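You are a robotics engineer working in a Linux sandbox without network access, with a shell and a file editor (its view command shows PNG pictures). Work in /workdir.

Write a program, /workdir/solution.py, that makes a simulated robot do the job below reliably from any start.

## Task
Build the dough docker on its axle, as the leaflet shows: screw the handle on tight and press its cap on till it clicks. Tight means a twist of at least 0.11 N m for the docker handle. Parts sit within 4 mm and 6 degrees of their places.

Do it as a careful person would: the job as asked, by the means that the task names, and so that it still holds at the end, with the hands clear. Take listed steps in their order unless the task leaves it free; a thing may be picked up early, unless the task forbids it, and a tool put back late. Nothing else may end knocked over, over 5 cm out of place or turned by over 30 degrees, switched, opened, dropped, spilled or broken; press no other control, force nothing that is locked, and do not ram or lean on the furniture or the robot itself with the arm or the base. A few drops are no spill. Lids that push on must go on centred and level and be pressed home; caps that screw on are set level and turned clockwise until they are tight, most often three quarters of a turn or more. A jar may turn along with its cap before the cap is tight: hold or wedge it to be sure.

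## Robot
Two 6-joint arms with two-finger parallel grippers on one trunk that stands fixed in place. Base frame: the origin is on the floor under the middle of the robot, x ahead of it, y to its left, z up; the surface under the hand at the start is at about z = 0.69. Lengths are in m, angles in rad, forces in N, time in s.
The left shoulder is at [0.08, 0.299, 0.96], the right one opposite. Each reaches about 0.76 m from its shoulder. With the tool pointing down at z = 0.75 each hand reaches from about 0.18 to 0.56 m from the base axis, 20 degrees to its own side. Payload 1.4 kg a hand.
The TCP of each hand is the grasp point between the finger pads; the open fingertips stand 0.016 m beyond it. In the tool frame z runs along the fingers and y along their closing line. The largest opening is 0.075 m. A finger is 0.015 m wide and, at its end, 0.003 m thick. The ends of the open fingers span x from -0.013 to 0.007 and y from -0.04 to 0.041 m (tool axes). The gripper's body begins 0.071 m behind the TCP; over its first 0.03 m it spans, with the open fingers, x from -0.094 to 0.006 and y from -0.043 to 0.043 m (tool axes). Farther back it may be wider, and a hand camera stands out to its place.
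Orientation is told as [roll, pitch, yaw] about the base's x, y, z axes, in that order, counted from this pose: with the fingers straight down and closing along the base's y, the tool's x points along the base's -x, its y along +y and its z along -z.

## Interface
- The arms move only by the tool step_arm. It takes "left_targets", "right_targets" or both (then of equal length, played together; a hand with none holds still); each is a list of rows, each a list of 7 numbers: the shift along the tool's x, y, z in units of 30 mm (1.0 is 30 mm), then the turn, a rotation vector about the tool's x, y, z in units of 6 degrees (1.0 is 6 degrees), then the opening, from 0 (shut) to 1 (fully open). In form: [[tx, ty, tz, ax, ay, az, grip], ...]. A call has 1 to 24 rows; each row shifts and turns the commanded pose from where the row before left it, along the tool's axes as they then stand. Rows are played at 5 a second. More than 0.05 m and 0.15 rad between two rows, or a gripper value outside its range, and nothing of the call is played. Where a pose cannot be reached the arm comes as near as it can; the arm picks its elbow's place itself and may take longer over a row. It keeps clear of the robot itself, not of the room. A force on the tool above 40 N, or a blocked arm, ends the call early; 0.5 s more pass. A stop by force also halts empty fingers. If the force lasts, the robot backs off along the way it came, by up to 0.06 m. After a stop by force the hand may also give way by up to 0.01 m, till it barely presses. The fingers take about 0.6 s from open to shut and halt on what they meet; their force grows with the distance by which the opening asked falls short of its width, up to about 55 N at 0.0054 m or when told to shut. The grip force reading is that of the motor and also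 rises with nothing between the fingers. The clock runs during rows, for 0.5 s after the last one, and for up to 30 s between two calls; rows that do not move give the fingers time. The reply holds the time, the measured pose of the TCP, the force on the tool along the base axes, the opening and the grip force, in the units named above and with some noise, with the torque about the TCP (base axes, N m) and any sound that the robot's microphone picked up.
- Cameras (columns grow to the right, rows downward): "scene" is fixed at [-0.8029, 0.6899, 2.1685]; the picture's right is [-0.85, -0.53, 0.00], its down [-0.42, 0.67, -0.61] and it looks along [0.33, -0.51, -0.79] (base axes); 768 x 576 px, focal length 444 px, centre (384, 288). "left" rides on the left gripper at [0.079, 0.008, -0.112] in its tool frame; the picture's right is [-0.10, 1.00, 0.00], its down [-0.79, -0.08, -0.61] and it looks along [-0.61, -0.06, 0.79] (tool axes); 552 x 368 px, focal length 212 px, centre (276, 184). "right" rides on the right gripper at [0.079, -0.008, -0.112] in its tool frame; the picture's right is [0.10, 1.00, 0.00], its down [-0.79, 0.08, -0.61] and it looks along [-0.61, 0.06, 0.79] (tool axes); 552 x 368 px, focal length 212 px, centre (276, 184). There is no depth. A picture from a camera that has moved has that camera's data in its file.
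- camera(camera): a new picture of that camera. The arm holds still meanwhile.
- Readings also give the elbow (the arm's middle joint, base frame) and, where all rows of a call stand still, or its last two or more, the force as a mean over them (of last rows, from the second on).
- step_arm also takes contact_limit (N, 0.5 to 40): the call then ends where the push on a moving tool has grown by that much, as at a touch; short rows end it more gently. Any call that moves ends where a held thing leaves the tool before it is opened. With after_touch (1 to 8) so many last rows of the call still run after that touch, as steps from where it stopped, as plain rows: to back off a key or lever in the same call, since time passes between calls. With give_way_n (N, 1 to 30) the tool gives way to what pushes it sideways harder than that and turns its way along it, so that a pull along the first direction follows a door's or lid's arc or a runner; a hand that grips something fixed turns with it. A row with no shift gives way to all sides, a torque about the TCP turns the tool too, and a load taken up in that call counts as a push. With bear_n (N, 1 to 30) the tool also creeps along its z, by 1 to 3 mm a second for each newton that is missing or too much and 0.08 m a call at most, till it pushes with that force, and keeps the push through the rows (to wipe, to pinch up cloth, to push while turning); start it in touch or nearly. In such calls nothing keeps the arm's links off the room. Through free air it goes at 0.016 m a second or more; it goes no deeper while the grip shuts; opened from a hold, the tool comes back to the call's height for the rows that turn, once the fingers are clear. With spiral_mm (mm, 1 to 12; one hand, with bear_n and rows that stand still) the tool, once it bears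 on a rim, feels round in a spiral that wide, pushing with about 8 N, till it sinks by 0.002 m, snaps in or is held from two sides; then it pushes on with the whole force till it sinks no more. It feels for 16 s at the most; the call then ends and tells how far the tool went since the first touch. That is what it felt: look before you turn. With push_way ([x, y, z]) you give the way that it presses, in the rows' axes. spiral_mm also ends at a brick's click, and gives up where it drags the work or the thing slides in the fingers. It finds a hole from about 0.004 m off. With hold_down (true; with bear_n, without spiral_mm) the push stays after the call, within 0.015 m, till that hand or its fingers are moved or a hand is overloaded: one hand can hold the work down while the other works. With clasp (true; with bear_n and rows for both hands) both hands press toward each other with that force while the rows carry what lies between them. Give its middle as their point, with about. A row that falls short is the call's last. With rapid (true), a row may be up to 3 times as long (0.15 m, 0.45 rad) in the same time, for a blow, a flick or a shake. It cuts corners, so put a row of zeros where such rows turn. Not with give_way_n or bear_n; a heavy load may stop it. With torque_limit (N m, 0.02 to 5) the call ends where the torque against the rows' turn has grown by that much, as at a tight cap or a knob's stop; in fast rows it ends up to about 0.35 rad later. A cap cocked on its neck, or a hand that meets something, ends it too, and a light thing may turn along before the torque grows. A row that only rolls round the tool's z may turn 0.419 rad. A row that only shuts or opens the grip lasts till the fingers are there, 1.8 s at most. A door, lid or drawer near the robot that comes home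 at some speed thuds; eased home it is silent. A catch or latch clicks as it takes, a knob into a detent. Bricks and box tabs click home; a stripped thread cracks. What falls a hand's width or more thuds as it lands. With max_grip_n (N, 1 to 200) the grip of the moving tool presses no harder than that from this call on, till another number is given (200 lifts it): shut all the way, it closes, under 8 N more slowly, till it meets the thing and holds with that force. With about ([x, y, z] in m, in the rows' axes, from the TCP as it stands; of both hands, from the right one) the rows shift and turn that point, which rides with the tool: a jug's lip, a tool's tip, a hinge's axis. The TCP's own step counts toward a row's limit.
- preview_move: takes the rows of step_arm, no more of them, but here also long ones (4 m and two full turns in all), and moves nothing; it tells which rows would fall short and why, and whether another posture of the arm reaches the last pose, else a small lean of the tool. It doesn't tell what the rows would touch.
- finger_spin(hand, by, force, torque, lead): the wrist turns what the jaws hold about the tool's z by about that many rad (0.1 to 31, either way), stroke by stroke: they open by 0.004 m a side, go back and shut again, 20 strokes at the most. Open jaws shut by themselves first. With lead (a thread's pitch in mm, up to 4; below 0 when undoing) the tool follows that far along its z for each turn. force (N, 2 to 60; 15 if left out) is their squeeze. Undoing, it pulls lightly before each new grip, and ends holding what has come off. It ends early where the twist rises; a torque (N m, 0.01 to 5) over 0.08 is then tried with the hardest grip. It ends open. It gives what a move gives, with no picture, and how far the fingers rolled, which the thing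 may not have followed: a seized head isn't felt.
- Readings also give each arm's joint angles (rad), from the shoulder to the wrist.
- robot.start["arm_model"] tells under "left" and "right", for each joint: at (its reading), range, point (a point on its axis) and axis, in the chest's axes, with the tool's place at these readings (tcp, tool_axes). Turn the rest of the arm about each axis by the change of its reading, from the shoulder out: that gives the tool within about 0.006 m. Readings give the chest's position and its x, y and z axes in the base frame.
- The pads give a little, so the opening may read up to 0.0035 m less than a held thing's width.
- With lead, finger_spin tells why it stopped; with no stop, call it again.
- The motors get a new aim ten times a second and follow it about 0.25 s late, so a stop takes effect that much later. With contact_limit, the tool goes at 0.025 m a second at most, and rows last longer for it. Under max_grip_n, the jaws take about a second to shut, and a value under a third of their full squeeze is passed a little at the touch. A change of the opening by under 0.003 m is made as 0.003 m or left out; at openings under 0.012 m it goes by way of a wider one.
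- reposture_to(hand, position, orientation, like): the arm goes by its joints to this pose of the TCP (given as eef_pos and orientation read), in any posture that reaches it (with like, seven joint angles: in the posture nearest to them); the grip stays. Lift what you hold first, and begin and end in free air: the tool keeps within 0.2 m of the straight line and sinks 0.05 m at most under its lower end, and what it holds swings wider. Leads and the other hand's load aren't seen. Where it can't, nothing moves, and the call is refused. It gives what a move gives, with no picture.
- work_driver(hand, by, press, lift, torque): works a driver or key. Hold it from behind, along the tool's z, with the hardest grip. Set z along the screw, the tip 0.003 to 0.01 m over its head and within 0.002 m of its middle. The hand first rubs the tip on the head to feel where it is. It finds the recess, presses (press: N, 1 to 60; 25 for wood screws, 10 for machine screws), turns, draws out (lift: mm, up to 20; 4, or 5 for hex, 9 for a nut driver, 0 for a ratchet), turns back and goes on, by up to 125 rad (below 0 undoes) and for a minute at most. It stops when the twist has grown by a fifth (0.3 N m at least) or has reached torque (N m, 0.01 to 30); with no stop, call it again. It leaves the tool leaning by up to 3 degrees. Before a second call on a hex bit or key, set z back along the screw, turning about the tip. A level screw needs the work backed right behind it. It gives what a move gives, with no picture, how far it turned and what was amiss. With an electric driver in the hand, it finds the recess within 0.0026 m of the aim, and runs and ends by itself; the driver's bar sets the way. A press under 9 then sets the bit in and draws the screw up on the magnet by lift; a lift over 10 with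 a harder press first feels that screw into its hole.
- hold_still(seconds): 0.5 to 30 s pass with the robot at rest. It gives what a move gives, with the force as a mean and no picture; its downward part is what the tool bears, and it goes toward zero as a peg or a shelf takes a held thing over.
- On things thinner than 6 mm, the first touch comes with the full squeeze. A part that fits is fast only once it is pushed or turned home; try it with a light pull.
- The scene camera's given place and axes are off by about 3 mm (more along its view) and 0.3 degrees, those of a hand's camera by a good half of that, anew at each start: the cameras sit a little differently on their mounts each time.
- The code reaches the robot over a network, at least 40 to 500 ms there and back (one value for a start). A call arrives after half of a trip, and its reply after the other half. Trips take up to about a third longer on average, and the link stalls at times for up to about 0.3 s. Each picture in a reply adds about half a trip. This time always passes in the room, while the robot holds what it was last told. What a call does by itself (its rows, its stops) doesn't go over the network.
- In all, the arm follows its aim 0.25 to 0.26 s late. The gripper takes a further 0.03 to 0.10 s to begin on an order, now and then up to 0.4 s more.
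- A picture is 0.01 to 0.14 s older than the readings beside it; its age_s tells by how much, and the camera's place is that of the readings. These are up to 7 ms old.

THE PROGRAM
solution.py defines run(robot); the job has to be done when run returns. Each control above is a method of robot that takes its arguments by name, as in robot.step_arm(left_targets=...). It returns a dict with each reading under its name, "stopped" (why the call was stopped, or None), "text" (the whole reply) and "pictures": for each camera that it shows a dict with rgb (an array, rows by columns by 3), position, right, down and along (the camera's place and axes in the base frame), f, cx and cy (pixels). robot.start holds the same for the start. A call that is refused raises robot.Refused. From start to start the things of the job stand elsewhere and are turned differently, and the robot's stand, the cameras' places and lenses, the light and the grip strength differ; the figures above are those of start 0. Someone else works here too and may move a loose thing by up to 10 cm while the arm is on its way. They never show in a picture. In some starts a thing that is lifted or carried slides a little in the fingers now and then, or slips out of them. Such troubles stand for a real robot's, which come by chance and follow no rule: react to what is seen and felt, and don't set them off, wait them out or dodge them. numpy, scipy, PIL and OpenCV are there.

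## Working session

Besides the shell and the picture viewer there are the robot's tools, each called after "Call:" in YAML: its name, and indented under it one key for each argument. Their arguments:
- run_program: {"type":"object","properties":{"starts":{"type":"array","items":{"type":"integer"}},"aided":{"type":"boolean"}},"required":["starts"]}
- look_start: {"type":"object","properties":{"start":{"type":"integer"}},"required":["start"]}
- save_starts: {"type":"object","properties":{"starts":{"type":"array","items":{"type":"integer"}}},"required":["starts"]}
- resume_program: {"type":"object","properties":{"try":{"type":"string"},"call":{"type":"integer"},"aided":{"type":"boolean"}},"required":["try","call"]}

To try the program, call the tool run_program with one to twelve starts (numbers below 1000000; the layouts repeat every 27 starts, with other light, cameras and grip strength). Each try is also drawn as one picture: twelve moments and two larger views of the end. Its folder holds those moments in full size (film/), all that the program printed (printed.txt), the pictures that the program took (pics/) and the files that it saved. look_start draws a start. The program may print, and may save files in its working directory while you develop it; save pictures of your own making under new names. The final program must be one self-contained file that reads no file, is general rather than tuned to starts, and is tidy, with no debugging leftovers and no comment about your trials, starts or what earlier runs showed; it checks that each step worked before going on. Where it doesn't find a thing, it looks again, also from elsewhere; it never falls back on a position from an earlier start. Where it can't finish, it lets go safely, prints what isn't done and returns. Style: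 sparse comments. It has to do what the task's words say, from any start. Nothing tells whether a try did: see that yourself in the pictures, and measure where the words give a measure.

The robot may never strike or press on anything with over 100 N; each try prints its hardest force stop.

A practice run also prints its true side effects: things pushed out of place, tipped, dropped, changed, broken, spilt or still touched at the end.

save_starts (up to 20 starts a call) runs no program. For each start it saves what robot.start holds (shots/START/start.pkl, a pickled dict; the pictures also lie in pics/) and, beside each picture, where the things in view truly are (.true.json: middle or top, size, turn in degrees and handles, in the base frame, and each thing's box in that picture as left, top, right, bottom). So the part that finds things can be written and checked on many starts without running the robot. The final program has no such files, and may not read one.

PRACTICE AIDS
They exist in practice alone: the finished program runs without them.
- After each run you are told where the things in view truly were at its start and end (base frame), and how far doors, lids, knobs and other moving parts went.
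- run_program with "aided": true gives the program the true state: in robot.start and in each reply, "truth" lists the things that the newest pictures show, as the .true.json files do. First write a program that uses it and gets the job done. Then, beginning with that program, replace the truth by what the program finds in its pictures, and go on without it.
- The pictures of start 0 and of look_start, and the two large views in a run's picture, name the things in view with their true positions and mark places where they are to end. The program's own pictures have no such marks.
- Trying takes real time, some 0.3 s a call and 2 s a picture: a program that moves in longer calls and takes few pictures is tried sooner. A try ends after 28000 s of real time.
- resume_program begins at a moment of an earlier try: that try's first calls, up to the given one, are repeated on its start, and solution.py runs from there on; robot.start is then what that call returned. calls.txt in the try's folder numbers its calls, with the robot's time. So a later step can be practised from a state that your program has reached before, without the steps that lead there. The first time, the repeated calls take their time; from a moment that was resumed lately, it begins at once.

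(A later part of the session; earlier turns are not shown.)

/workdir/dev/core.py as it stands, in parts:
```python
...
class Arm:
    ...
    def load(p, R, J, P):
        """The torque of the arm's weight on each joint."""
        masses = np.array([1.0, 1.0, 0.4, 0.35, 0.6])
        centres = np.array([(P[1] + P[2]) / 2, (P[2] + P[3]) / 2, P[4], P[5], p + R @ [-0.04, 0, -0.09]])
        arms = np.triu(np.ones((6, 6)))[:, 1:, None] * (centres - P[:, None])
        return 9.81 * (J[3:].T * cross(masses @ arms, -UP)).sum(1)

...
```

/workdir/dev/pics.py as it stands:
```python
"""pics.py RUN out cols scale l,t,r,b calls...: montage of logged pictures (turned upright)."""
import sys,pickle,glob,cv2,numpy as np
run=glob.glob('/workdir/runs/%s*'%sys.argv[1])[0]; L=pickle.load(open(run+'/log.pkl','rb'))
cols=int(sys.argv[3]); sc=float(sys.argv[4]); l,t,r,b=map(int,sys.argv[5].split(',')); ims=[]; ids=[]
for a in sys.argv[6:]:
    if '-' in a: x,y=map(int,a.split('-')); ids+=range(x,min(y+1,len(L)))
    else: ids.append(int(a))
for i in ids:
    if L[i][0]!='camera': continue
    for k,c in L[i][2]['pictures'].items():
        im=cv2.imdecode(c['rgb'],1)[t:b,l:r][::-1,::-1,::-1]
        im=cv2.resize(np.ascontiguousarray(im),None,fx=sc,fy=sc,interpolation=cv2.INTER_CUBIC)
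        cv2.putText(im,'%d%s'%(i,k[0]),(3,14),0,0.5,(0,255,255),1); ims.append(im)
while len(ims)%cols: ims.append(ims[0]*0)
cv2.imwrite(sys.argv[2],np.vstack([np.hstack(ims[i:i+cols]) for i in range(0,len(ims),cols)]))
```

```bash
cd /workdir; awk -F'[][]' '$2>=425 && $2<=520' runs/028_start12/notes.txt | grep -v "solid\|   held\|   middle" | cut -c1-330 | head -120
```

```text
[425] look left 3 3 0.2733
[427] look left 2 2 0.1823
[427] hover (0, 0) [0.3627 0.1863 0.919 ] TRUE ring d=[ 2.7 -2.7 -4. ] yaw 82.0 tilt 0
[431] mate (-0.1 0.2 6.8) 10.9/1/1.2/[-0.8 0.3] 5.8/3/0.6/[-0.9 0.3] 1.4/4/0.6/[-0.7 0.2] -0.6/3/0.2/[-0.2 0.1]
[432] lower 0.8705 [ 1.3699 -0.5335  1.7619] [-1.1  0.6  1.6]
[435] stacked spacer 1.0 TRUE ring d=[ 3.7 -2.7  0.5] yaw 120.0 tilt 0
[435] plan wheel [0.2051 0.3429 0.7065] 0.022 ('left', 0.4169, -0.6)
[438]    target 0.3754 (np.True_, array([ 0.1494, -0.8247]))
[438] look left 2 2 0.7298
[447] land (-0.9 -26.2 13.3) (-0.9 2.2 10.7) (-0.9 -0.4 10.8) 15.5/0/1.2/[-3.4 -1.2] 14.0/0/1.1/[-2.2 -0.9] 12.0/0/0.8/[-3.2 -1.2] 10.3/0/0.6/[-2.8 -0.9] 9.2/0/2.9/[-2.6 -0.9] 9.3/0/2.1/[-3.0 -1.1]
[447] landed [-0.9681 -0.8082 11.0657] tip 2.3 [ 0.4 -0.9  2.1] TRUE wheel d=[8.1 0.  0.6] yaw -20.0 tilt 0
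[450]    target 0.5346 (np.True_, array([-0.3561, -4.3394]))
[450] look left 2 2 1.9752
[450] touch 1.8155
[450] seen [11.3891 -1.4153 13.1071] 9.3386
[459] land (0.0 0.0 0.0) (-0.0 1.3 3.9) (-1.1 -5.3 9.3) (-1.0 0.4 8.7) (-1.0 0.2 8.8) (0.2 0.5 8.8) 13.9/0/1.0/[-2.9 -1.1] 11.8/0/-0.1/[-3.1 -1.1] 9.9/0/2.0/[-3.1 -1.2] 8.2/0/0.5/[-2.7 -0.9] 8.2/2/2.7/[-2.1 -0.8] 8.2/2/1.7/[-3.1 -1.1]
[459] landed [-2.6781  0.7017  4.8509] tip 1.2 [-0.7 -0.7  1.7] TRUE wheel d=[12.4  2.   0.8] yaw -20.0 tilt 0
[460]    target 0.7582 (np.True_, array([ -0.1673, -11.2706]))
[460] look left 2 1 1.1474
[460] TROUBLE the wheel is not where it was
[462] search wheel [0.205  0.3426 0.702 ]
[466]    new wheel [0.1928 0.3375 0.7065] 0.5927
[466] look right 3 3 1.7454
[466] plan wheel [0.1956 0.3401 0.7065] 0.022 ('left', -0.0722, -0.6)
[470]    target 0.4296 (np.True_, array([-0.9265,  0.6192]))
[470] look left 3 2 0.6002
[480] land (-0.8 -28.0 13.9) (-1.0 1.7 10.8) 16.4/0/1.1/[-2.2 -0.1] 14.4/0/1.3/[-3.4 -0.3] 13.1/0/1.3/[-2.4 -0.2] 12.2/3/1.1/[-1.4 -0.1] 10.7/0/1.4/[-3.0 -0.3] 8.7/0/0.4/[-3.3 -0.4] 7.4/0/3.4/[-2.8 -0.1] 7.4/0/1.7/[-2.7 -0.1]
[480] landed [-0.5972 -0.6931  9.083 ] tip 0.4 [ 0.5 -1.5  1.7] TRUE wheel d=[ 8.1 -0.9  0.5] yaw -20.0 tilt 0
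[483]    target 0.61 (np.True_, array([-0.6994, -3.6142]))
[483] look left 2 2 1.5621
[483] touch 0.3355
[483] seen [ 9.3886  0.9242 11.8828] 8.0597
[491] land (0.0 0.0 0.0) (-0.1 1.4 3.2) (0.1 -6.6 8.1) (0.1 4.1 7.0) (0.1 3.1 7.2) (0.2 0.2 7.4) 13.8/1/1.0/[-1.0 -0.1] 11.9/0/1.2/[-3.5 -0.3] 10.1/0/0.9/[-3.0 -0.4] 8.5/0/0.4/[-3.1 -0.3] 8.5/1/3.2/[-2.9 -0.1]
[491] landed [ 0.3248 -0.4096  5.4445] tip 1.5 [-1.2 -1.5  3.2] TRUE wheel d=[ 8.  -1.1 -0.3] yaw -19.0 tilt 0
[492]    target 0.8019 (np.True_, array([-1.2019, -5.1993]))
[492] look left 2 2 2.274
[492] seen [ 3.1565 -0.0455  5.5733] 1.4397
[501] land (0.4 -0.2 1.4) (0.3 1.4 7.6) (0.3 0.7 7.8) 13.8/0/1.1/[-2.0 -0.1] 12.3/0/0.9/[-2.9 -0.3] 11.1/0/0.5/[-2.0 -0.1] 9.8/0/1.5/[-2.4 -0.2] 8.4/0/0.9/[-2.5 -0.3] 8.3/3/2.1/[-2.0 -0.1] 8.2/6/2.3/[-1.9 -0.3]
[501] landed [-0.8497 -0.7055  5.3946] tip 1.2 [ 0.3 -0.3  2.3] TRUE wheel d=[ 9.8 -1.3 -0.4] yaw -19.0 tilt 0
[502]    target 0.8137 (np.True_, array([-2.538 , -8.0517]))
[502] look left 2 1 0.6385
[502] TROUBLE the wheel is not where it was
[504] search wheel [0.1937 0.339  0.702 ]
[507] TEXT step_arm right hand out of reach, approached as far as the arm can: row 14 (row 14: the arm would meet the robot's body; short by 0.006 m and 0.017 rad)
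[507] TROUBLE the arm was stopped
[507] plan wheel [0.2533 0.4626 0.7065] 0.0183 ('left', 1.3494, 0.38)
[513]    target 0.8624 (False, array([-11.9446,  13.3747]))
[513]    new wheel [0.3126 0.4854 0.7065] 0.503
[513] look left 1 1 0.0
[513] TROUBLE the wheel is not where it was
[513] search wheel [0.2533 0.4627 0.702 ]
[515] look left 1 1 0.0437
[515] search wheel [0.2533 0.4627 0.702 ]
[517] look left 3 2 0.2757
[517] search wheel [0.2676 0.5371 0.702 ]
[519] look left 1 1 0.0909
[519] search wheel [0.2676 0.5371 0.702 ]
```

```bash
cd /workdir; awk -F'[][]' '$2>=550 && $2<=625' runs/028_start46/notes.txt | grep -v "solid\|   held\|   middle" | cut -c1-420 | head -90
```

```text
[551] look left 4 1 0.1
[554] look left 2 2 0.065
[556] look left 1 1 0.0049
[560] hover (0, 0) [0.3554 0.1303 0.9189] TRUE ring d=[-3.6 -8.7 -4. ] yaw -96.0 tilt 0
[566] mate (-2.1 -1.9 7.4) (-0.9 -1.0 8.4) (-0.8 -1.1 8.3) (-0.9 -0.9 8.6) (-0.7 -0.9 8.6) 13.0/1/0.9/[-0.6 0.4] 9.2/9/1.1/[-0.5 0.3] 4.9/7/0.5/[-0.5 0.3] 1.3/4/0.6/[-0.6 0.3] 0.8/9/0.9/[-0.3 0.1] -2.8/2/0.9/[-0.3 0.3]
[567] lower 0.8875 [-0.828  -0.1211  1.0346] [ 0.3 -1.1  0.6]
[570] stacked spacer 1.0 TRUE ring d=[-3.6 -9.7  0.5] yaw 31.0 tilt 0
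[570] plan wheel [0.2231 0.3224 0.7065] 0.022 ('left', -0.2408, -0.45)
[572]    target 0.7946 (np.True_, array([-12.8338, -11.8351]))
[572]    new wheel [0.1896 0.3273 0.7065] 0.5672
[572] look left 4 3 0.2803
[572] TROUBLE the wheel is not where it was
[572] plan wheel [0.19   0.3276 0.7065] 0.0214 ('left', -0.037, -0.6)
[574]    target 0.6237 (np.True_, array([-0.1678,  0.1233]))
[574]    new cap [0.2991 0.0233 0.708 ] 0.555
[574] look left 3 3 0.1533
[586] land (0.2 -30.7 14.0) (0.3 1.8 10.8) 17.1/4/1.3/[-1.4 -0.1] 15.4/0/1.8/[-3.0 -0.1] 14.7/4/1.0/[-1.5 -0.2] 12.9/0/1.0/[-2.9 -0.2] 12.3/4/1.4/[-1.3 -0.1] 10.6/0/0.1/[-3.3 -0.3] 10.4/7/1.1/[-0.4 0.0] 8.9/3/1.2/[-3.3 -0.3] 8.1/5/1.5/[-1.8 -0.1] 7.9/8/2.8/[-1.8 0.1]
[586] landed [0.4291 0.7822 9.7345] tip 0.9 [ 0.8 -0.5  2.8] TRUE wheel d=[ 4.1 -4.5  0.5] yaw -136.0 tilt 0
[589]    target 0.671 (np.True_, array([-0.2829, -2.7826]))
[589] look left 2 2 1.3375
[589] touch 0.9097
[589] seen [11.798   1.8863 13.3459] 9.8582
[599] land (0.0 0.0 0.0) (0.0 0.7 4.5) (1.2 -8.3 9.9) (1.1 -1.0 9.1) (1.1 -0.1 9.0) (0.1 -0.7 9.1) 15.6/3/1.0/[-0.8 -0.0] 14.4/2/0.2/[-2.5 -0.3] 12.6/0/1.5/[-3.2 -0.2] 12.5/7/0.3/[-0.8 -0.1] 11.2/5/0.4/[-2.5 -0.2] 9.8/3/1.1/[-2.8 -0.2] 9.4/5/1.5/[-2.5 -0.2]
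[599] landed [ 1.5702 -0.4803  5.7765] tip 2.4 [ 0.7 -0.5  1.5] TRUE wheel d=[ 3.7 -3.4  1. ] yaw -136.0 tilt 0
[600]    target 0.791 (np.True_, array([-0.2907, -2.6386]))
[600] look left 2 2 1.6102
[600] seen [ 2.9393 -0.3643  6.2731] 2.1616
[607] land (0.2 -2.2 2.2) (0.2 -0.3 8.4) 15.2/3/0.5/[-1.0 -0.0] 13.8/1/1.1/[-2.9 -0.2] 12.0/0/1.1/[-3.1 -0.2] 11.3/3/0.7/[-1.3 -0.1] 9.4/0/0.3/[-4.1 -0.3] 9.2/2/2.9/[-2.4 -0.2]
[607] landed [ 1.0516 -0.4463  6.2991] tip 2.2 [-0.6 -0.8  2.9] TRUE wheel d=[ 4.8 -3.5  0.5] yaw -136.0 tilt 0
[608]    target 0.7694 (np.True_, array([-0.5976, -3.6449]))
[608] look left 2 2 1.9268
[608] seen [ 3.2207 -0.2126  6.3086] 2.1725
[616] land (0.3 -2.0 2.2) (0.4 -0.3 8.3) 15.2/4/0.8/[-0.9 -0.1] 13.7/1/0.8/[-2.6 -0.2] 12.2/0/1.4/[-2.8 -0.2] 10.7/0/0.8/[-3.0 -0.1] 9.9/2/0.3/[-1.9 -0.0] 8.9/0/2.4/[-3.3 -0.2] 9.0/1/1.8/[-3.1 -0.3]
[616] landed [-1.6939 -0.5161  6.1785] tip 2.0 [ 0.7 -0.4  1.8] TRUE wheel d=[ 7.2 -3.7 -0.5] yaw -136.0 tilt 0
[617] TEXT step_arm heard: thud
[617] shut 0.0 [-1.7881 -0.3667  6.5396] [-0.4  0.6 -0.1]
[617] TROUBLE the wheel was not gripped well
[619] plan wheel [0.1875 0.3274 0.7065] 0.0179 ('left', 0.4867, -0.6)
[621]    target 0.8343 (False, array([ 3.2816, -1.6025]))
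[621] look left 1 1 0.1335
[621] TROUBLE the wheel is not where it was
[621] search wheel [0.1876 0.3274 0.702 ]
[621] search wheel [0.1876 0.3274 0.702 ]
[621] search wheel [0.2571 0.271  0.702 ]
[623] look left 1 1 1.5173
[623] search wheel [0.2571 0.271  0.702 ]
```

```bash
cd /workdir; awk -F'[][]' '$2>=108 && $2<=180' runs/028_start20/notes.txt | grep -v "solid\|   middle" | cut -c1-260 | head -90; grep -n "spacer" runs/028_start20/notes.txt | grep "mark\|stacked\|new\|plan" | cut -c1-200 | head -50
```

```text
[109] hover (0, 0) [0.4041 0.1403 0.919 ] TRUE flange d=[-4.9  0.3 31. ] yaw -87.0 tilt 0
[113] mate (-2.3 -0.1 6.3) (-2.2 -0.1 6.6) (-1.0 -0.1 6.7) (-1.0 -0.1 6.8) (0.5 -0.2 6.6) 9.5/1/0.7/[-0.8 0.4] 2.7/2/-0.4/[-0.6 0.4] 0.9/3/0.1/[-0.4 0.2] -2.8/0/1.4/[-0.4 0.3]
[114] lower 0.857 [1.3788 0.3574 2.3396] [-0.1 -0.4  0.9]
[117] stacked wheel 0.6234 [ 0.6522 -1.2677] TRUE wheel d=[-5.9  0.3  0. ] yaw -27.0 tilt 0
[117] plan spacer [0.3898 0.0335 0.7061] 0.0208 ('left', -0.6799, 0.38)
[120]    target 0.6176 (np.True_, array([-0.1777, -0.1582]))
[120] look left 4 4 0.1403
[125] land (-1.0 -12.4 23.6) (-1.2 -0.1 13.2) 11.1/0/1.4/[-4.2 3.6] 7.2/13/4.8/[-1.8 1.7] 6.9/17/6.2/[-0.2 0.0]
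[125] landed [-0.3235 -1.2749  0.5451] tip -0.1 [-1.3  2.   6.2] TRUE ring d=[-6.4 -0.4  0. ] yaw -153.0 tilt 0
[126]    target 0.7166 (np.True_, array([ 1.1367, -1.0435]))
[126] look left 1 1 1.0901
[126] touch 0.3111
[126] seen [ 0.4475 -2.2207  0.6126] 0.0872
[127] shut 0.0242 [-1.5729 -2.6851  0.3646] [-1.5  1.5  6.5]
[129]    held 0.6383 [1.7123 0.7255 0.    ] 0.0 0.2618 w 0.0242 TRUE ring d=[-5.2  0.4 -0.1] yaw -150.0 tilt 0
[129] look left 2 2 0.2827
[130] STOP step_arm stopped in row 12 (left hand): the held thing left the tool; the commanded pose is now the measured one
[130] TEXT step_arm heard: thud | stopped in row 12 (left hand): the held thing left the tool; the commanded pose is now the measured one
[130] TROUBLE the spacer slipped out of the fingers
[130] search spacer [0.3774 0.0339 0.702 ]
[132] look left 5 4 0.4238
[132] search spacer [0.3774 0.0339 0.702 ]
[134] look left 2 2 0.2024
[134] search spacer [ 0.3052 -0.0006  0.702 ]
[139] look right 6 5 2.1623
[139] search spacer [ 0.3052 -0.0006  0.702 ]
[141] look right 9 8 1.1764
[141] search spacer [0.5352 0.0017 0.702 ]
[146] look left 6 6 1.9264
[146] search spacer [0.5352 0.0017 0.702 ]
[148] look left 7 6 0.5298
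[148] search spacer [ 0.3073 -0.2106  0.702 ]
[152] look right 5 5 0.6371
[152] search spacer [ 0.3073 -0.2106  0.702 ]
[154] look right 8 6 0.294
[154] search spacer [0.3023 0.2793 0.702 ]
[157] look left 7 7 0.4788
[157] search spacer [0.3023 0.2793 0.702 ]
[159] look left 8 8 0.3479
[159] search spacer [ 0.5373 -0.2083  0.702 ]
[163] look right 7 7 1.0655
[163] search spacer [ 0.5373 -0.2083  0.702 ]
[165] look right 4 4 0.5767
[165] search spacer [0.5323 0.2817 0.702 ]
[170] look left 2 2 0.2633
[170] search spacer [0.5323 0.2817 0.702 ]
[172] look left 7 7 0.234
[172] search spacer [0.3002 0.4893 0.702 ]
[174] look left 3 3 0.342
[174] search spacer [0.3002 0.4893 0.702 ]
[176] look left 3 3 0.1808
[176] search spacer [0.5302 0.4917 0.702 ]
[179] look left 2 2 0.1526
[179] search spacer [0.5302 0.4917 0.702 ]
5:[7]    new spacer [0.3853 0.0551 0.706 ] 0.5919
14:[11]    new spacer [0.5225 0.0245 0.706 ] 0.5529
16:[13]    new spacer [ 0.4266 -0.0478  0.706 ] 0.5017
17:[13]    new spacer [ 0.5063 -0.0373  0.706 ] 0.5137
18:[13]    new spacer [ 0.4413 -0.1175  0.706 ] 0.5566
19:[13]    new spacer [ 0.5206 -0.1066  0.706 ] 0.5906
38:[37] mark spacer 10 [0.39   0.0336 0.706 ] 0.0 TRUE ring d=[-6.  -0.4  0. ] yaw -153.0 tilt 0
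45:[37] mark spacer 9 [0.5138 0.0288 0.706 ] 0.0 TRUE ring d=[-5.2 -1.2  0. ] yaw -56.0 tilt 0
46:[37] mark spacer 10 [ 0.4229 -0.0508  0.706 ] 0.0 TRUE ring d=[-6.1 -0.8  0. ] yaw 80.0 tilt 0
47:[37] mark spacer 9 [ 0.5035 -0.0413  0.706 ] 0.0 TRUE ring d=[-5.5 -1.3  0. ] yaw -22.0 tilt 0
48:[37] mark spacer 10 [ 0.4373 -0.1212  0.706 ] 0.0 TRUE ring d=[-6.7 -1.2  0. ] yaw 114.0 tilt 0
49:[37] mark spacer 8 [ 0.5177 -0.1117  0.706 ] 0.0 TRUE ring d=[-6.3 -1.7 -0. ] yaw 12.0 tilt 0
127:[117] plan spacer [0.3898 0.0335 0.7061] 0.0208 ('left', -0.6799, 0.38)
192:[181] plan spacer [0.5142 0.0293 0.706 ] 0.022 ('left', -0.2177, 0.38)
217:[210] stacked spacer 1.0 TRUE ring d=[-4.1  0.3 -0.5] yaw -84.0 tilt 0
264:[278] plan spacer [ 0.4234 -0.0502  0.7061] 0.022 ('left', -0.7672, 0.38)
287:[302] stacked spacer 1.0 TRUE ring d=[-4.2  0.4 -0.5] yaw 80.0 tilt 0
316:[346] plan spacer [ 0.5038 -0.0407  0.706 ] 0.022 ('left', -0.655, 0.38)
342:[371] stacked spacer 1.0 TRUE ring d=[-5.3  0.1 -0.5] yaw -28.0 tilt 0
376:[418] plan spacer [ 0.4378 -0.1205  0.706 ] 0.022 ('left', -0.8392, 0.38)
402:[442] stacked spacer 1.0 TRUE ring d=[-5.4  0.1  0.5] yaw 116.0 tilt 0
431:[476] plan spacer [ 0.5179 -0.1107  0.706 ] 0.0211 ('right', 0.392, 0.35)
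455:[500] plan spacer [ 0.3513 -0.0056  0.706 ] 0.022 ('left', -0.8098, 0.38)
480:[530] stacked spacer 1.0 TRUE ring d=[-4.   0.2  0.5] yaw 43.0 tilt 0
```

View /workdir/runs/028_start20/film.png

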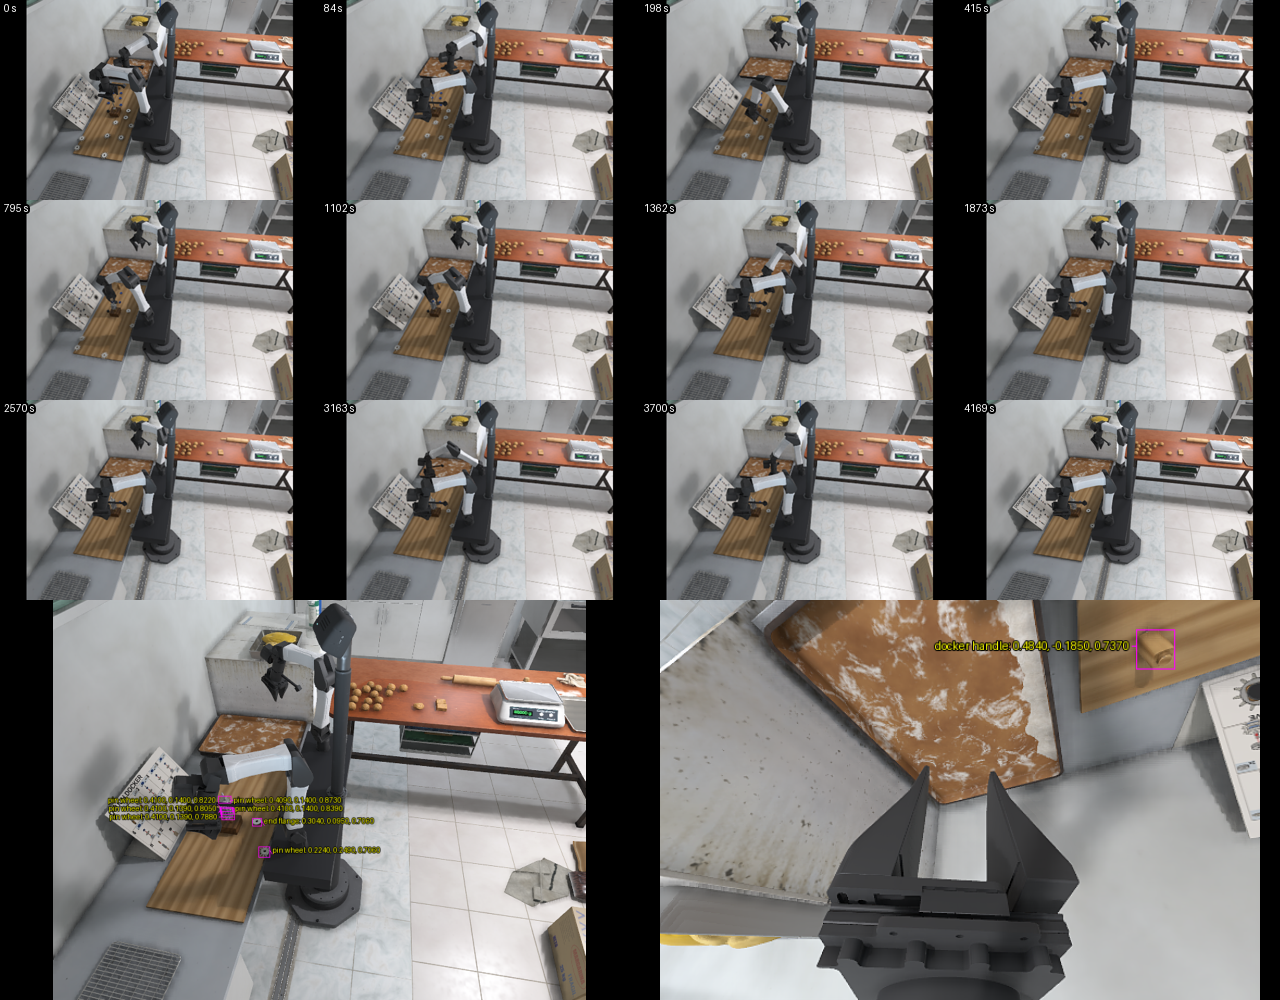

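```bash
cd /workdir; cat > /tmp/t50.py <<'E'
import pickle,sys,numpy as np
L=pickle.load(open('runs/028_start20/log.pkl','rb'))
seen={}
for i,(n,kw,r) in enumerate(L):
    if i<128: continue
    for t in r.get('truth') or []:
        if 'ring' in t['name']:
            k=tuple(np.round(t['centre'],2))
            if k not in seen: seen[k]=i; print(i,n,t['centre'],t.get('tilt'),t.get('yaw'))
for i in (129,130,131): print(i,L[i][0],L[i][2]['left_eef_pos'])
print([t for t in L[132][2]['truth']][:1])
E
python3 /tmp/t50.py; cat runs/028_start20/printed.txt | head; python3 dev/pics.py runs/028_start20 /tmp/v145.png 3 1 0,0,552,368 132 134 139 141 146 148
```

```text
128 step_arm [0.519, 0.03, 0.706] 0 -56.0
128 step_arm [0.509, -0.04, 0.706] 0 -22.0
128 step_arm [0.524, -0.11, 0.706] 0 12.0
128 step_arm [0.394, 0.032, 0.76] 0 -150.0
128 step_arm [0.429, -0.05, 0.706] 0 80.0
128 step_arm [0.444, -0.12, 0.706] 0 114.0
130 step_arm [0.412, 0.01, 0.714] 90 -108.0
192 step_arm [0.517, 0.029, 0.758] 0 -55.0
194 step_arm [0.407, 0.139, 0.954] 0 -86.0
197 step_arm [0.408, 0.139, 0.929] 0 -87.0
203 step_arm [0.409, 0.141, 0.922] 1 -87.0
204 step_arm [0.408, 0.141, 0.914] 2 -87.0
207 step_arm [0.409, 0.141, 0.856] 3 -86.0
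208 step_arm [0.409, 0.14, 0.797] 0 -84.0
289 step_arm [0.427, -0.051, 0.76] 0 80.0
300 step_arm [0.409, 0.14, 0.814] 0 80.0
357 step_arm [0.509, -0.041, 0.761] 0 -22.0
359 step_arm [0.41, 0.135, 0.956] 1 -28.0
369 step_arm [0.41, 0.14, 0.831] 0 -28.0
430 step_arm [0.442, -0.119, 0.758] 0 114.0
440 step_arm [0.41, 0.14, 0.847] 0 116.0
489 step_arm [0.523, -0.112, 0.758] 0 14.0
491 step_arm [0.361, -0.002, 0.759] 1 40.0
493 step_arm [0.361, -0.001, 0.717] 1 40.0
494 step_arm [0.357, -0.005, 0.708] 0 40.0
495 step_arm [0.356, -0.006, 0.706] 1 40.0
513 step_arm [0.357, -0.007, 0.76] 0 40.0
527 step_arm [0.41, 0.14, 0.873] 3 42.0
Stopped: no spacer was found.
Not done: thread a spacer, thread a wheel, thread a flange, set the handle on, tighten it, press the cap on.
                                                                                                                                                                                                                                                                                                                                                                                                                                                                                                                                                                                                                                                                                                                                                                                                                                                                                                                                                                                                                                                                                                                                                                                                                                                                                                                                                                                                                                                                                                                                                                                                                                                                                           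                                                                                                                                                                                                                                                                                                                                                                                                                                                                                                                                                                                                                                                                                                                                                                                                                                                                                                         Traceback (most recent call last):
  File "/tmp/t50.py", line 10, in <module>
    for i in (129,130,131): print(i,L[i][0],L[i][2]['left_eef_pos'])
                                            ~~~~~~~^^^^^^^^^^^^^^^^
KeyError: 'left_eef_pos'
Traceback (most recent call last):
  File "/workdir/dev/pics.py", line 3, in <module>
    run=glob.glob('/workdir/runs/%s*'%sys.argv[1])[0]; L=pickle.load(open(run+'/log.pkl','rb'))
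        ~~~~~~~~~~~~~~~~~~~~~~~~~~~~~~~~~~~~~~~~~~^^^
IndexError: list index out of range
```

```bash
cd /workdir; python3 dev/pics.py 028_start20 /tmp/v145.png 3 1 0,0,552,368 132 134 139 141 146 148; cat dev/vis.py
```

```text
# Outer radius, bore radius and thickness of the flat parts.
SHAPES = {'wheel': (0.0171, 0.0054, 0.009), 'spacer': (0.0129, 0.0053, 0.008),
          'flange': (0.02, 0.0054, 0.009), 'cap': (0.0127, 0.0, 0.012)}
PIN_RADIUS, PIN_PITCH, BLUE = 0.028, np.pi / 6, -0.24


def reach_of(kind):
    return PIN_RADIUS if kind == 'wheel' else SHAPES[kind][0]


def warmth(rgb):
    return np.log((rgb[..., 0] + 8) / (rgb[..., 2] + 8))


def soft(inside, blur):
    """Share of each pixel that lies where the field is positive."""
    gy, gx = np.gradient(inside)
    return 0.5 + 0.5 * np.tanh(0.85 * inside / (np.hypot(gx, gy) + 1e-9) / blur)


def circle(radius, heights, count=16):
    return np.array([radius * heading(a) + z * UP for a in np.arange(count) * 2 * np.pi / count for z in heights])


def draw_part(kind, eye, rays, spin, blur):
    """Cover of a flat part's faces in a patch of pixels, seen from eye in the part's axes."""
    radius, bore, height = SHAPES[kind]
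    slope = (rays[..., 0] + 1j * rays[..., 1]) / np.minimum(rays[..., 2], -0.05)
    mid = eye[0] + 1j * eye[1] - eye[2] * slope
    high, low = mid + slope * height / 2, mid - slope * height / 2
    t = np.clip((high * np.conj(high - low)).real / (np.abs(high - low) ** 2 + 1e-12), 0, 1)
    top = soft(radius - np.abs(high), blur)
    side = np.maximum(soft(radius - np.abs(high + t * (low - high)), blur) - top, 0)
    faces = []
    if kind == 'wheel':
        back = np.exp(-1j * (np.round((np.angle(mid) - spin) / PIN_PITCH) * PIN_PITCH + spin))
        at, way = mid * back, slope * back
        off = np.abs(at.imag) / np.sqrt(1 + way.imag ** 2)
        out = PIN_RADIUS - at.real + way.real * way.imag * at.imag / (1 + way.imag ** 2)
        inside = np.minimum(0.001 + 0.12 * out - off, out) / np.abs(np.gradient(mid, axis=1))
        pins = (0.5 + 0.5 * np.tanh(0.85 * inside / blur)) * (1 - top) * (1 - side * soft(radius - np.abs(mid), blur))
        side = side * (1 - pins)
        faces.append(pins)
    if bore:
        hole = soft(bore - np.abs(high), blur)
        through = np.minimum(hole, soft(bore - np.abs(low), blur))
        top = top - hole
        faces += [through, hole - through]
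    return [top, side] + faces


def smooth(image, weight, sigma):
    """Local mean of the image over the weighted pixels."""
    total = np.dstack([image * weight[..., None], weight]).astype(np.float32)
    total = cv2.GaussianBlur(total, (0, 0), sigma) + 0.003 * np.float32(cv2.mean(total)[:total.shape[2]])
    return total[..., :-1] / (total[..., -1:] + 1e-9)


class Patch:
    """The unmasked pixels round some points, to be explained as coloured layers before a smooth background."""

    def __init__(self, picture, points):
        self.picture, size = picture, np.array(picture.free.shape[::-1])
        uv = picture.pixels(points)
        low = np.clip(np.floor(uv.min(0) - 3), 0, size - 3).astype(int)
        high = np.clip(np.ceil(uv.max(0) + 4), low + 3, size).astype(int)
        self.box = np.s_[low[1]:high[1], low[0]:high[0]]
        self.uv = np.dstack(np.mgrid[self.box][::-1])
        hull = np.zeros(self.uv.shape[:2], np.uint8)
        cv2.fillConvexPoly(hull, cv2.convexHull(np.round(np.clip(uv - low, -999, 999)).astype(np.int32)), 1)
        self.use = (cv2.dilate(hull, np.ones((5, 5), np.uint8)) > 0) & picture.free[self.box]
        self.size, self.image, self.rays = self.use.sum(), picture.rgb[self.box], picture.rays(self.uv)
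        self.sigma = 1.5 + 0.015 * np.sqrt(self.size)

    def draw(self, kind, p, up, spin, blur):
        return draw_part(kind, (self.picture.p - p) @ up, self.rays @ up, spin, blur)

    def explain(self, layers):
        self.ground = np.maximum(1 - sum(layers), 0)
        rest = self.image.copy()
        for cover in (layers[0], self.ground):
            rest -= cover[..., None] * smooth(self.image, np.square(cover * cover) * self.use, self.sigma)
        A, rest = np.stack([cover[self.use] for cover in layers], 1), rest[self.use]
        self.rest = rest - A @ np.linalg.solve(A.T @ A + 1e-2 * np.eye(A.shape[1]), A.T @ rest)
        return self.rest.ravel()

    def misfit(self):
        """The share of the patch's detail that the layers leave unexplained."""
        rest = np.zeros_like(self.image)
        rest[self.use] = self.rest
        left, detail = [(image - smooth(image, self.use, self.sigma))[self.use].std() for image in (rest, self.image)]
        return left / (detail + 1e-6)

    def colours(self, cover):
        return self.image[self.use & (cover >= 0.8 * cover[self.use].max())]

    def seek(self, layers, reach):
        """How well, and at which shift in pixels, the layers' edges agree best with the picture's."""
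        rows, columns = self.box
        edges = np.pad(self.picture.edges, ((reach, reach), (reach, reach), (0, 0)))
        window = edges[rows.start:rows.stop + 2 * reach, columns.start:columns.stop + 2 * reach]
        score = 0.0
        for cover in (sum(layers), layers[0]):
            cover = cover.astype(np.float32)
            pattern = cover - cv2.GaussianBlur(cover, (0, 0), 2.5)
            for channel in cv2.split(window):
                score = score + cv2.matchTemplate(channel, pattern, cv2.TM_CCORR) ** 2 / (np.square(pattern).sum() + 1)
        _, best, _, place = cv2.minMaxLoc(score)
        return best, np.array(place) - reach


def descend(residual, v, rounds=10):
    """Robust Gauss-Newton on parameters that are scaled to about a pixel each."""
    def cost(r):
        return np.sqrt(1 + (r / 10) ** 2).sum()

    v = np.array(v, float)
    r = residual(v)
    for _ in range(rounds):
        J = np.stack([(residual(v + 0.02 * e) - r) / 0.02 for e in np.eye(len(v))], 1)
        weighted = J.T / np.sqrt(1 + (r / 10) ** 2)
        step = -np.linalg.solve(weighted @ J + 1e-3 * np.eye(len(v)), weighted @ r)
        step *= min(1, 2 / (np.abs(step).max() + 1e-9))
        for stride in (2.0, 0.9, 0.3):
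            tried = residual(v + stride * step)
            if cost(tried) < cost(r):
                v, r = v + stride * step, tried
                break
        else:
            break
        if np.abs(step).max() < 0.03:
            break
    residual(v)
    return v


class Find:
    """A thing fitted to a picture near p: in its own plane, or also in distance and in tilt about a given axis."""

    def __init__(self, picture, kind, p, up=np.eye(3), reach=0.004, spin=None, depth=False, hinge=None):
        self.kind, self.p, self.up, self.spin, self.misfit = kind, p, up, spin or 0.0, 9.0
        bounds = circle(reach_of(kind) + 0.005, (-0.007, 0.007)) @ up.T
        patch = Patch(picture, p + bounds)
        if patch.size < 50:
            return
        distance = norm(p - picture.p)
        pixel = max(distance / picture.f, 0.0007)
        spins = [self.spin] if spin is not None or kind != 'wheel' else np.arange(6) * PIN_PITCH / 6
        tries = [(*patch.seek(patch.draw(kind, p, up, s, 0.9), int(reach / pixel) + 2), s) for s in spins]
        _, shift, spin = max(tries, key=lambda result: result[0])
        ray = picture.rays(picture.pixels(p) + shift)
        p = picture.p + ray * (distance / norm(ray) if depth else (p - picture.p) @ up[:, 2] / (ray @ up[:, 2]))
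        patch = self.patch = Patch(picture, p + bounds)
        if patch.size < 50:
            return
        ways = np.array([up[:, 0], up[:, 1], 3 * (p - picture.p) / distance]) * pixel

        def residual(v):
            shape = np.r_[v[2:], 0, 0]
            self.p, self.spin = p + shape[:3] @ ways, spin + 0.05 * v[1]
            self.up = up if hinge is None else rot(0.04 * shape[3] * hinge) @ up
            self.layers = patch.draw(kind, self.p, self.up, self.spin, 0.9 * np.exp(0.3 * v[0]))
            return np.r_[patch.explain(self.layers), 10 * v[0], 3 * shape[3]]

        descend(residual, np.zeros(4 + depth + (hinge is not None)))
        self.misfit, self.uv = patch.misfit(), picture.pixels(self.p)
        self.colour, self.side = [np.median(patch.colours(cover), 0) for cover in self.layers[:2]]
        ground = patch.colours(patch.ground)
        self.ground = np.median(ground[warmth(ground) >= np.median(warmth(ground))], 0)

    def plausible(self, limit=0.78):
        if self.misfit > limit or warmth(self.ground) - warmth(self.colour) < 0.12:
            return False
        if self.kind == 'spacer':
            return min(warmth(self.colour), warmth(self.side)) < BLUE
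        top, side = self.colour.sum() / self.ground.sum(), self.side.sum() / self.ground.sum()
        return -0.3 < warmth(self.colour) < 0.45 and (top < 0.6 or top < 0.9 and side < 0.6 if self.kind == 'cap' else top > 0.6)


def from_above(picture, z, cell=0.002):
    """The picture redrawn on a level plane: colours, validity and the place of each cell."""
    steps = np.arange(-0.48, 0.48, cell, dtype=np.float32)
    places = np.stack(np.meshgrid(picture.p[0] + steps, picture.p[1] + steps, [z]), -1)[:, :, 0]
    uv = picture.pixels(places).astype(np.float32)
    valid = cv2.remap(picture.free.astype(np.float32), uv, None, cv2.INTER_NEAREST) > 0
    valid &= norm(places - picture.p) < min(0.55, 3.2 * (picture.p[2] - z))
    x, y, width, height = cv2.boundingRect(valid.astype(np.uint8))
    box = np.s_[y:y + max(height, 2), x:x + max(width, 2)]
    return cv2.remap(picture.rgb, uv[box], None, cv2.INTER_LINEAR), valid[box], places[box]


def candidates(picture):
    """Places on the board where a ring of one colour stands out from the wood round it."""
    cell = 0.002
    rgb, valid, places = from_above(picture, BOARD + 0.008, cell)
    fields = (np.dstack([warmth(rgb), np.log(rgb.mean(2) + 8), np.ones(valid.shape)]) * valid[..., None]).astype(np.float32)
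    distance = np.hypot(*np.mgrid[-18:19, -18:19]) * cell

    def mean(inner, outer):
        kernel = ((distance >= inner) & (distance <= outer)).astype(np.float32)
        total = cv2.filter2D(fields, -1, kernel / kernel.sum(), borderType=cv2.BORDER_CONSTANT)
        return total[..., 0] / (total[..., 2] + 1e-3), total[..., 1] / (total[..., 2] + 1e-3), total[..., 2]

    found = []
    for kinds, ring, beyond in ((['spacer'], (0.005, 0.012), (0.016, 0.022)), (['cap'], (0, 0.012), (0.016, 0.022)),
                                (['wheel', 'flange'], (0.007, 0.018), (0.028, 0.036))):
        warm, light, share = mean(*ring)
        around, lit, shown = mean(*beyond)
        if kinds == ['spacer']:
            score = (around - warm - 0.4) * (warm < -0.15)
        elif kinds == ['cap']:
            score = (lit - light - 0.3) * (warm > -0.3) * (around - warm > 0.1)
        else:
            score = (around - warm + 0.5 * (light - lit) - 0.12) * (np.abs(warm) < 0.45) * (lit - light < 0.4)
        score = (score * (share > 0.8) * (shown > 0.55) * (around > 0.12)).astype(np.float32)
        for v, u in np.argwhere((score > 0.05) & (score == cv2.dilate(score, np.ones((19, 19), np.uint8)))):
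            if all(norm(places[v, u] - other) > 0.02 for _, other in found):
                found.append((kinds, places[v, u]))
    return found


def pierced(picture, top):
    """Whether a bore shows at this place, which tells a part from the rim of the board."""
    near = top + np.array([[x, y, 0] for x in np.arange(-3, 4) for y in np.arange(-3, 4)]) * 0.002
    uv = picture.pixels(near[:, None] + np.vstack([np.zeros(3), circle(0.011, [0], 8)])).astype(np.float32)
    light = np.log(cv2.remap(picture.rgb[..., 2], uv, None, cv2.INTER_LINEAR, borderMode=cv2.BORDER_REPLICATE) + 8)
    return (np.sort(light[:, 1:], 1)[:, 1] - light[:, 0]).max() > 0.12


def find_parts(picture, most=40, near=None):
    near = picture.p if near is None else near
    finds = []
    likely = [(kinds, top) for kinds, top in candidates(picture) if len(kinds) == 1 or pierced(picture, top)]
    for kinds, top in sorted(likely, key=lambda c: norm(c[1] - near))[:most]:
        tries = [Find(picture, k, np.r_[top[:2], BOARD + SHAPES[k][2] / 2]) for k in kinds]
        best = min(tries, key=lambda f: f.misfit)
        if best.plausible() and all(norm(best.p - f.p) > 0.015 for f in finds):
            finds.append(best)
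    return finds
```

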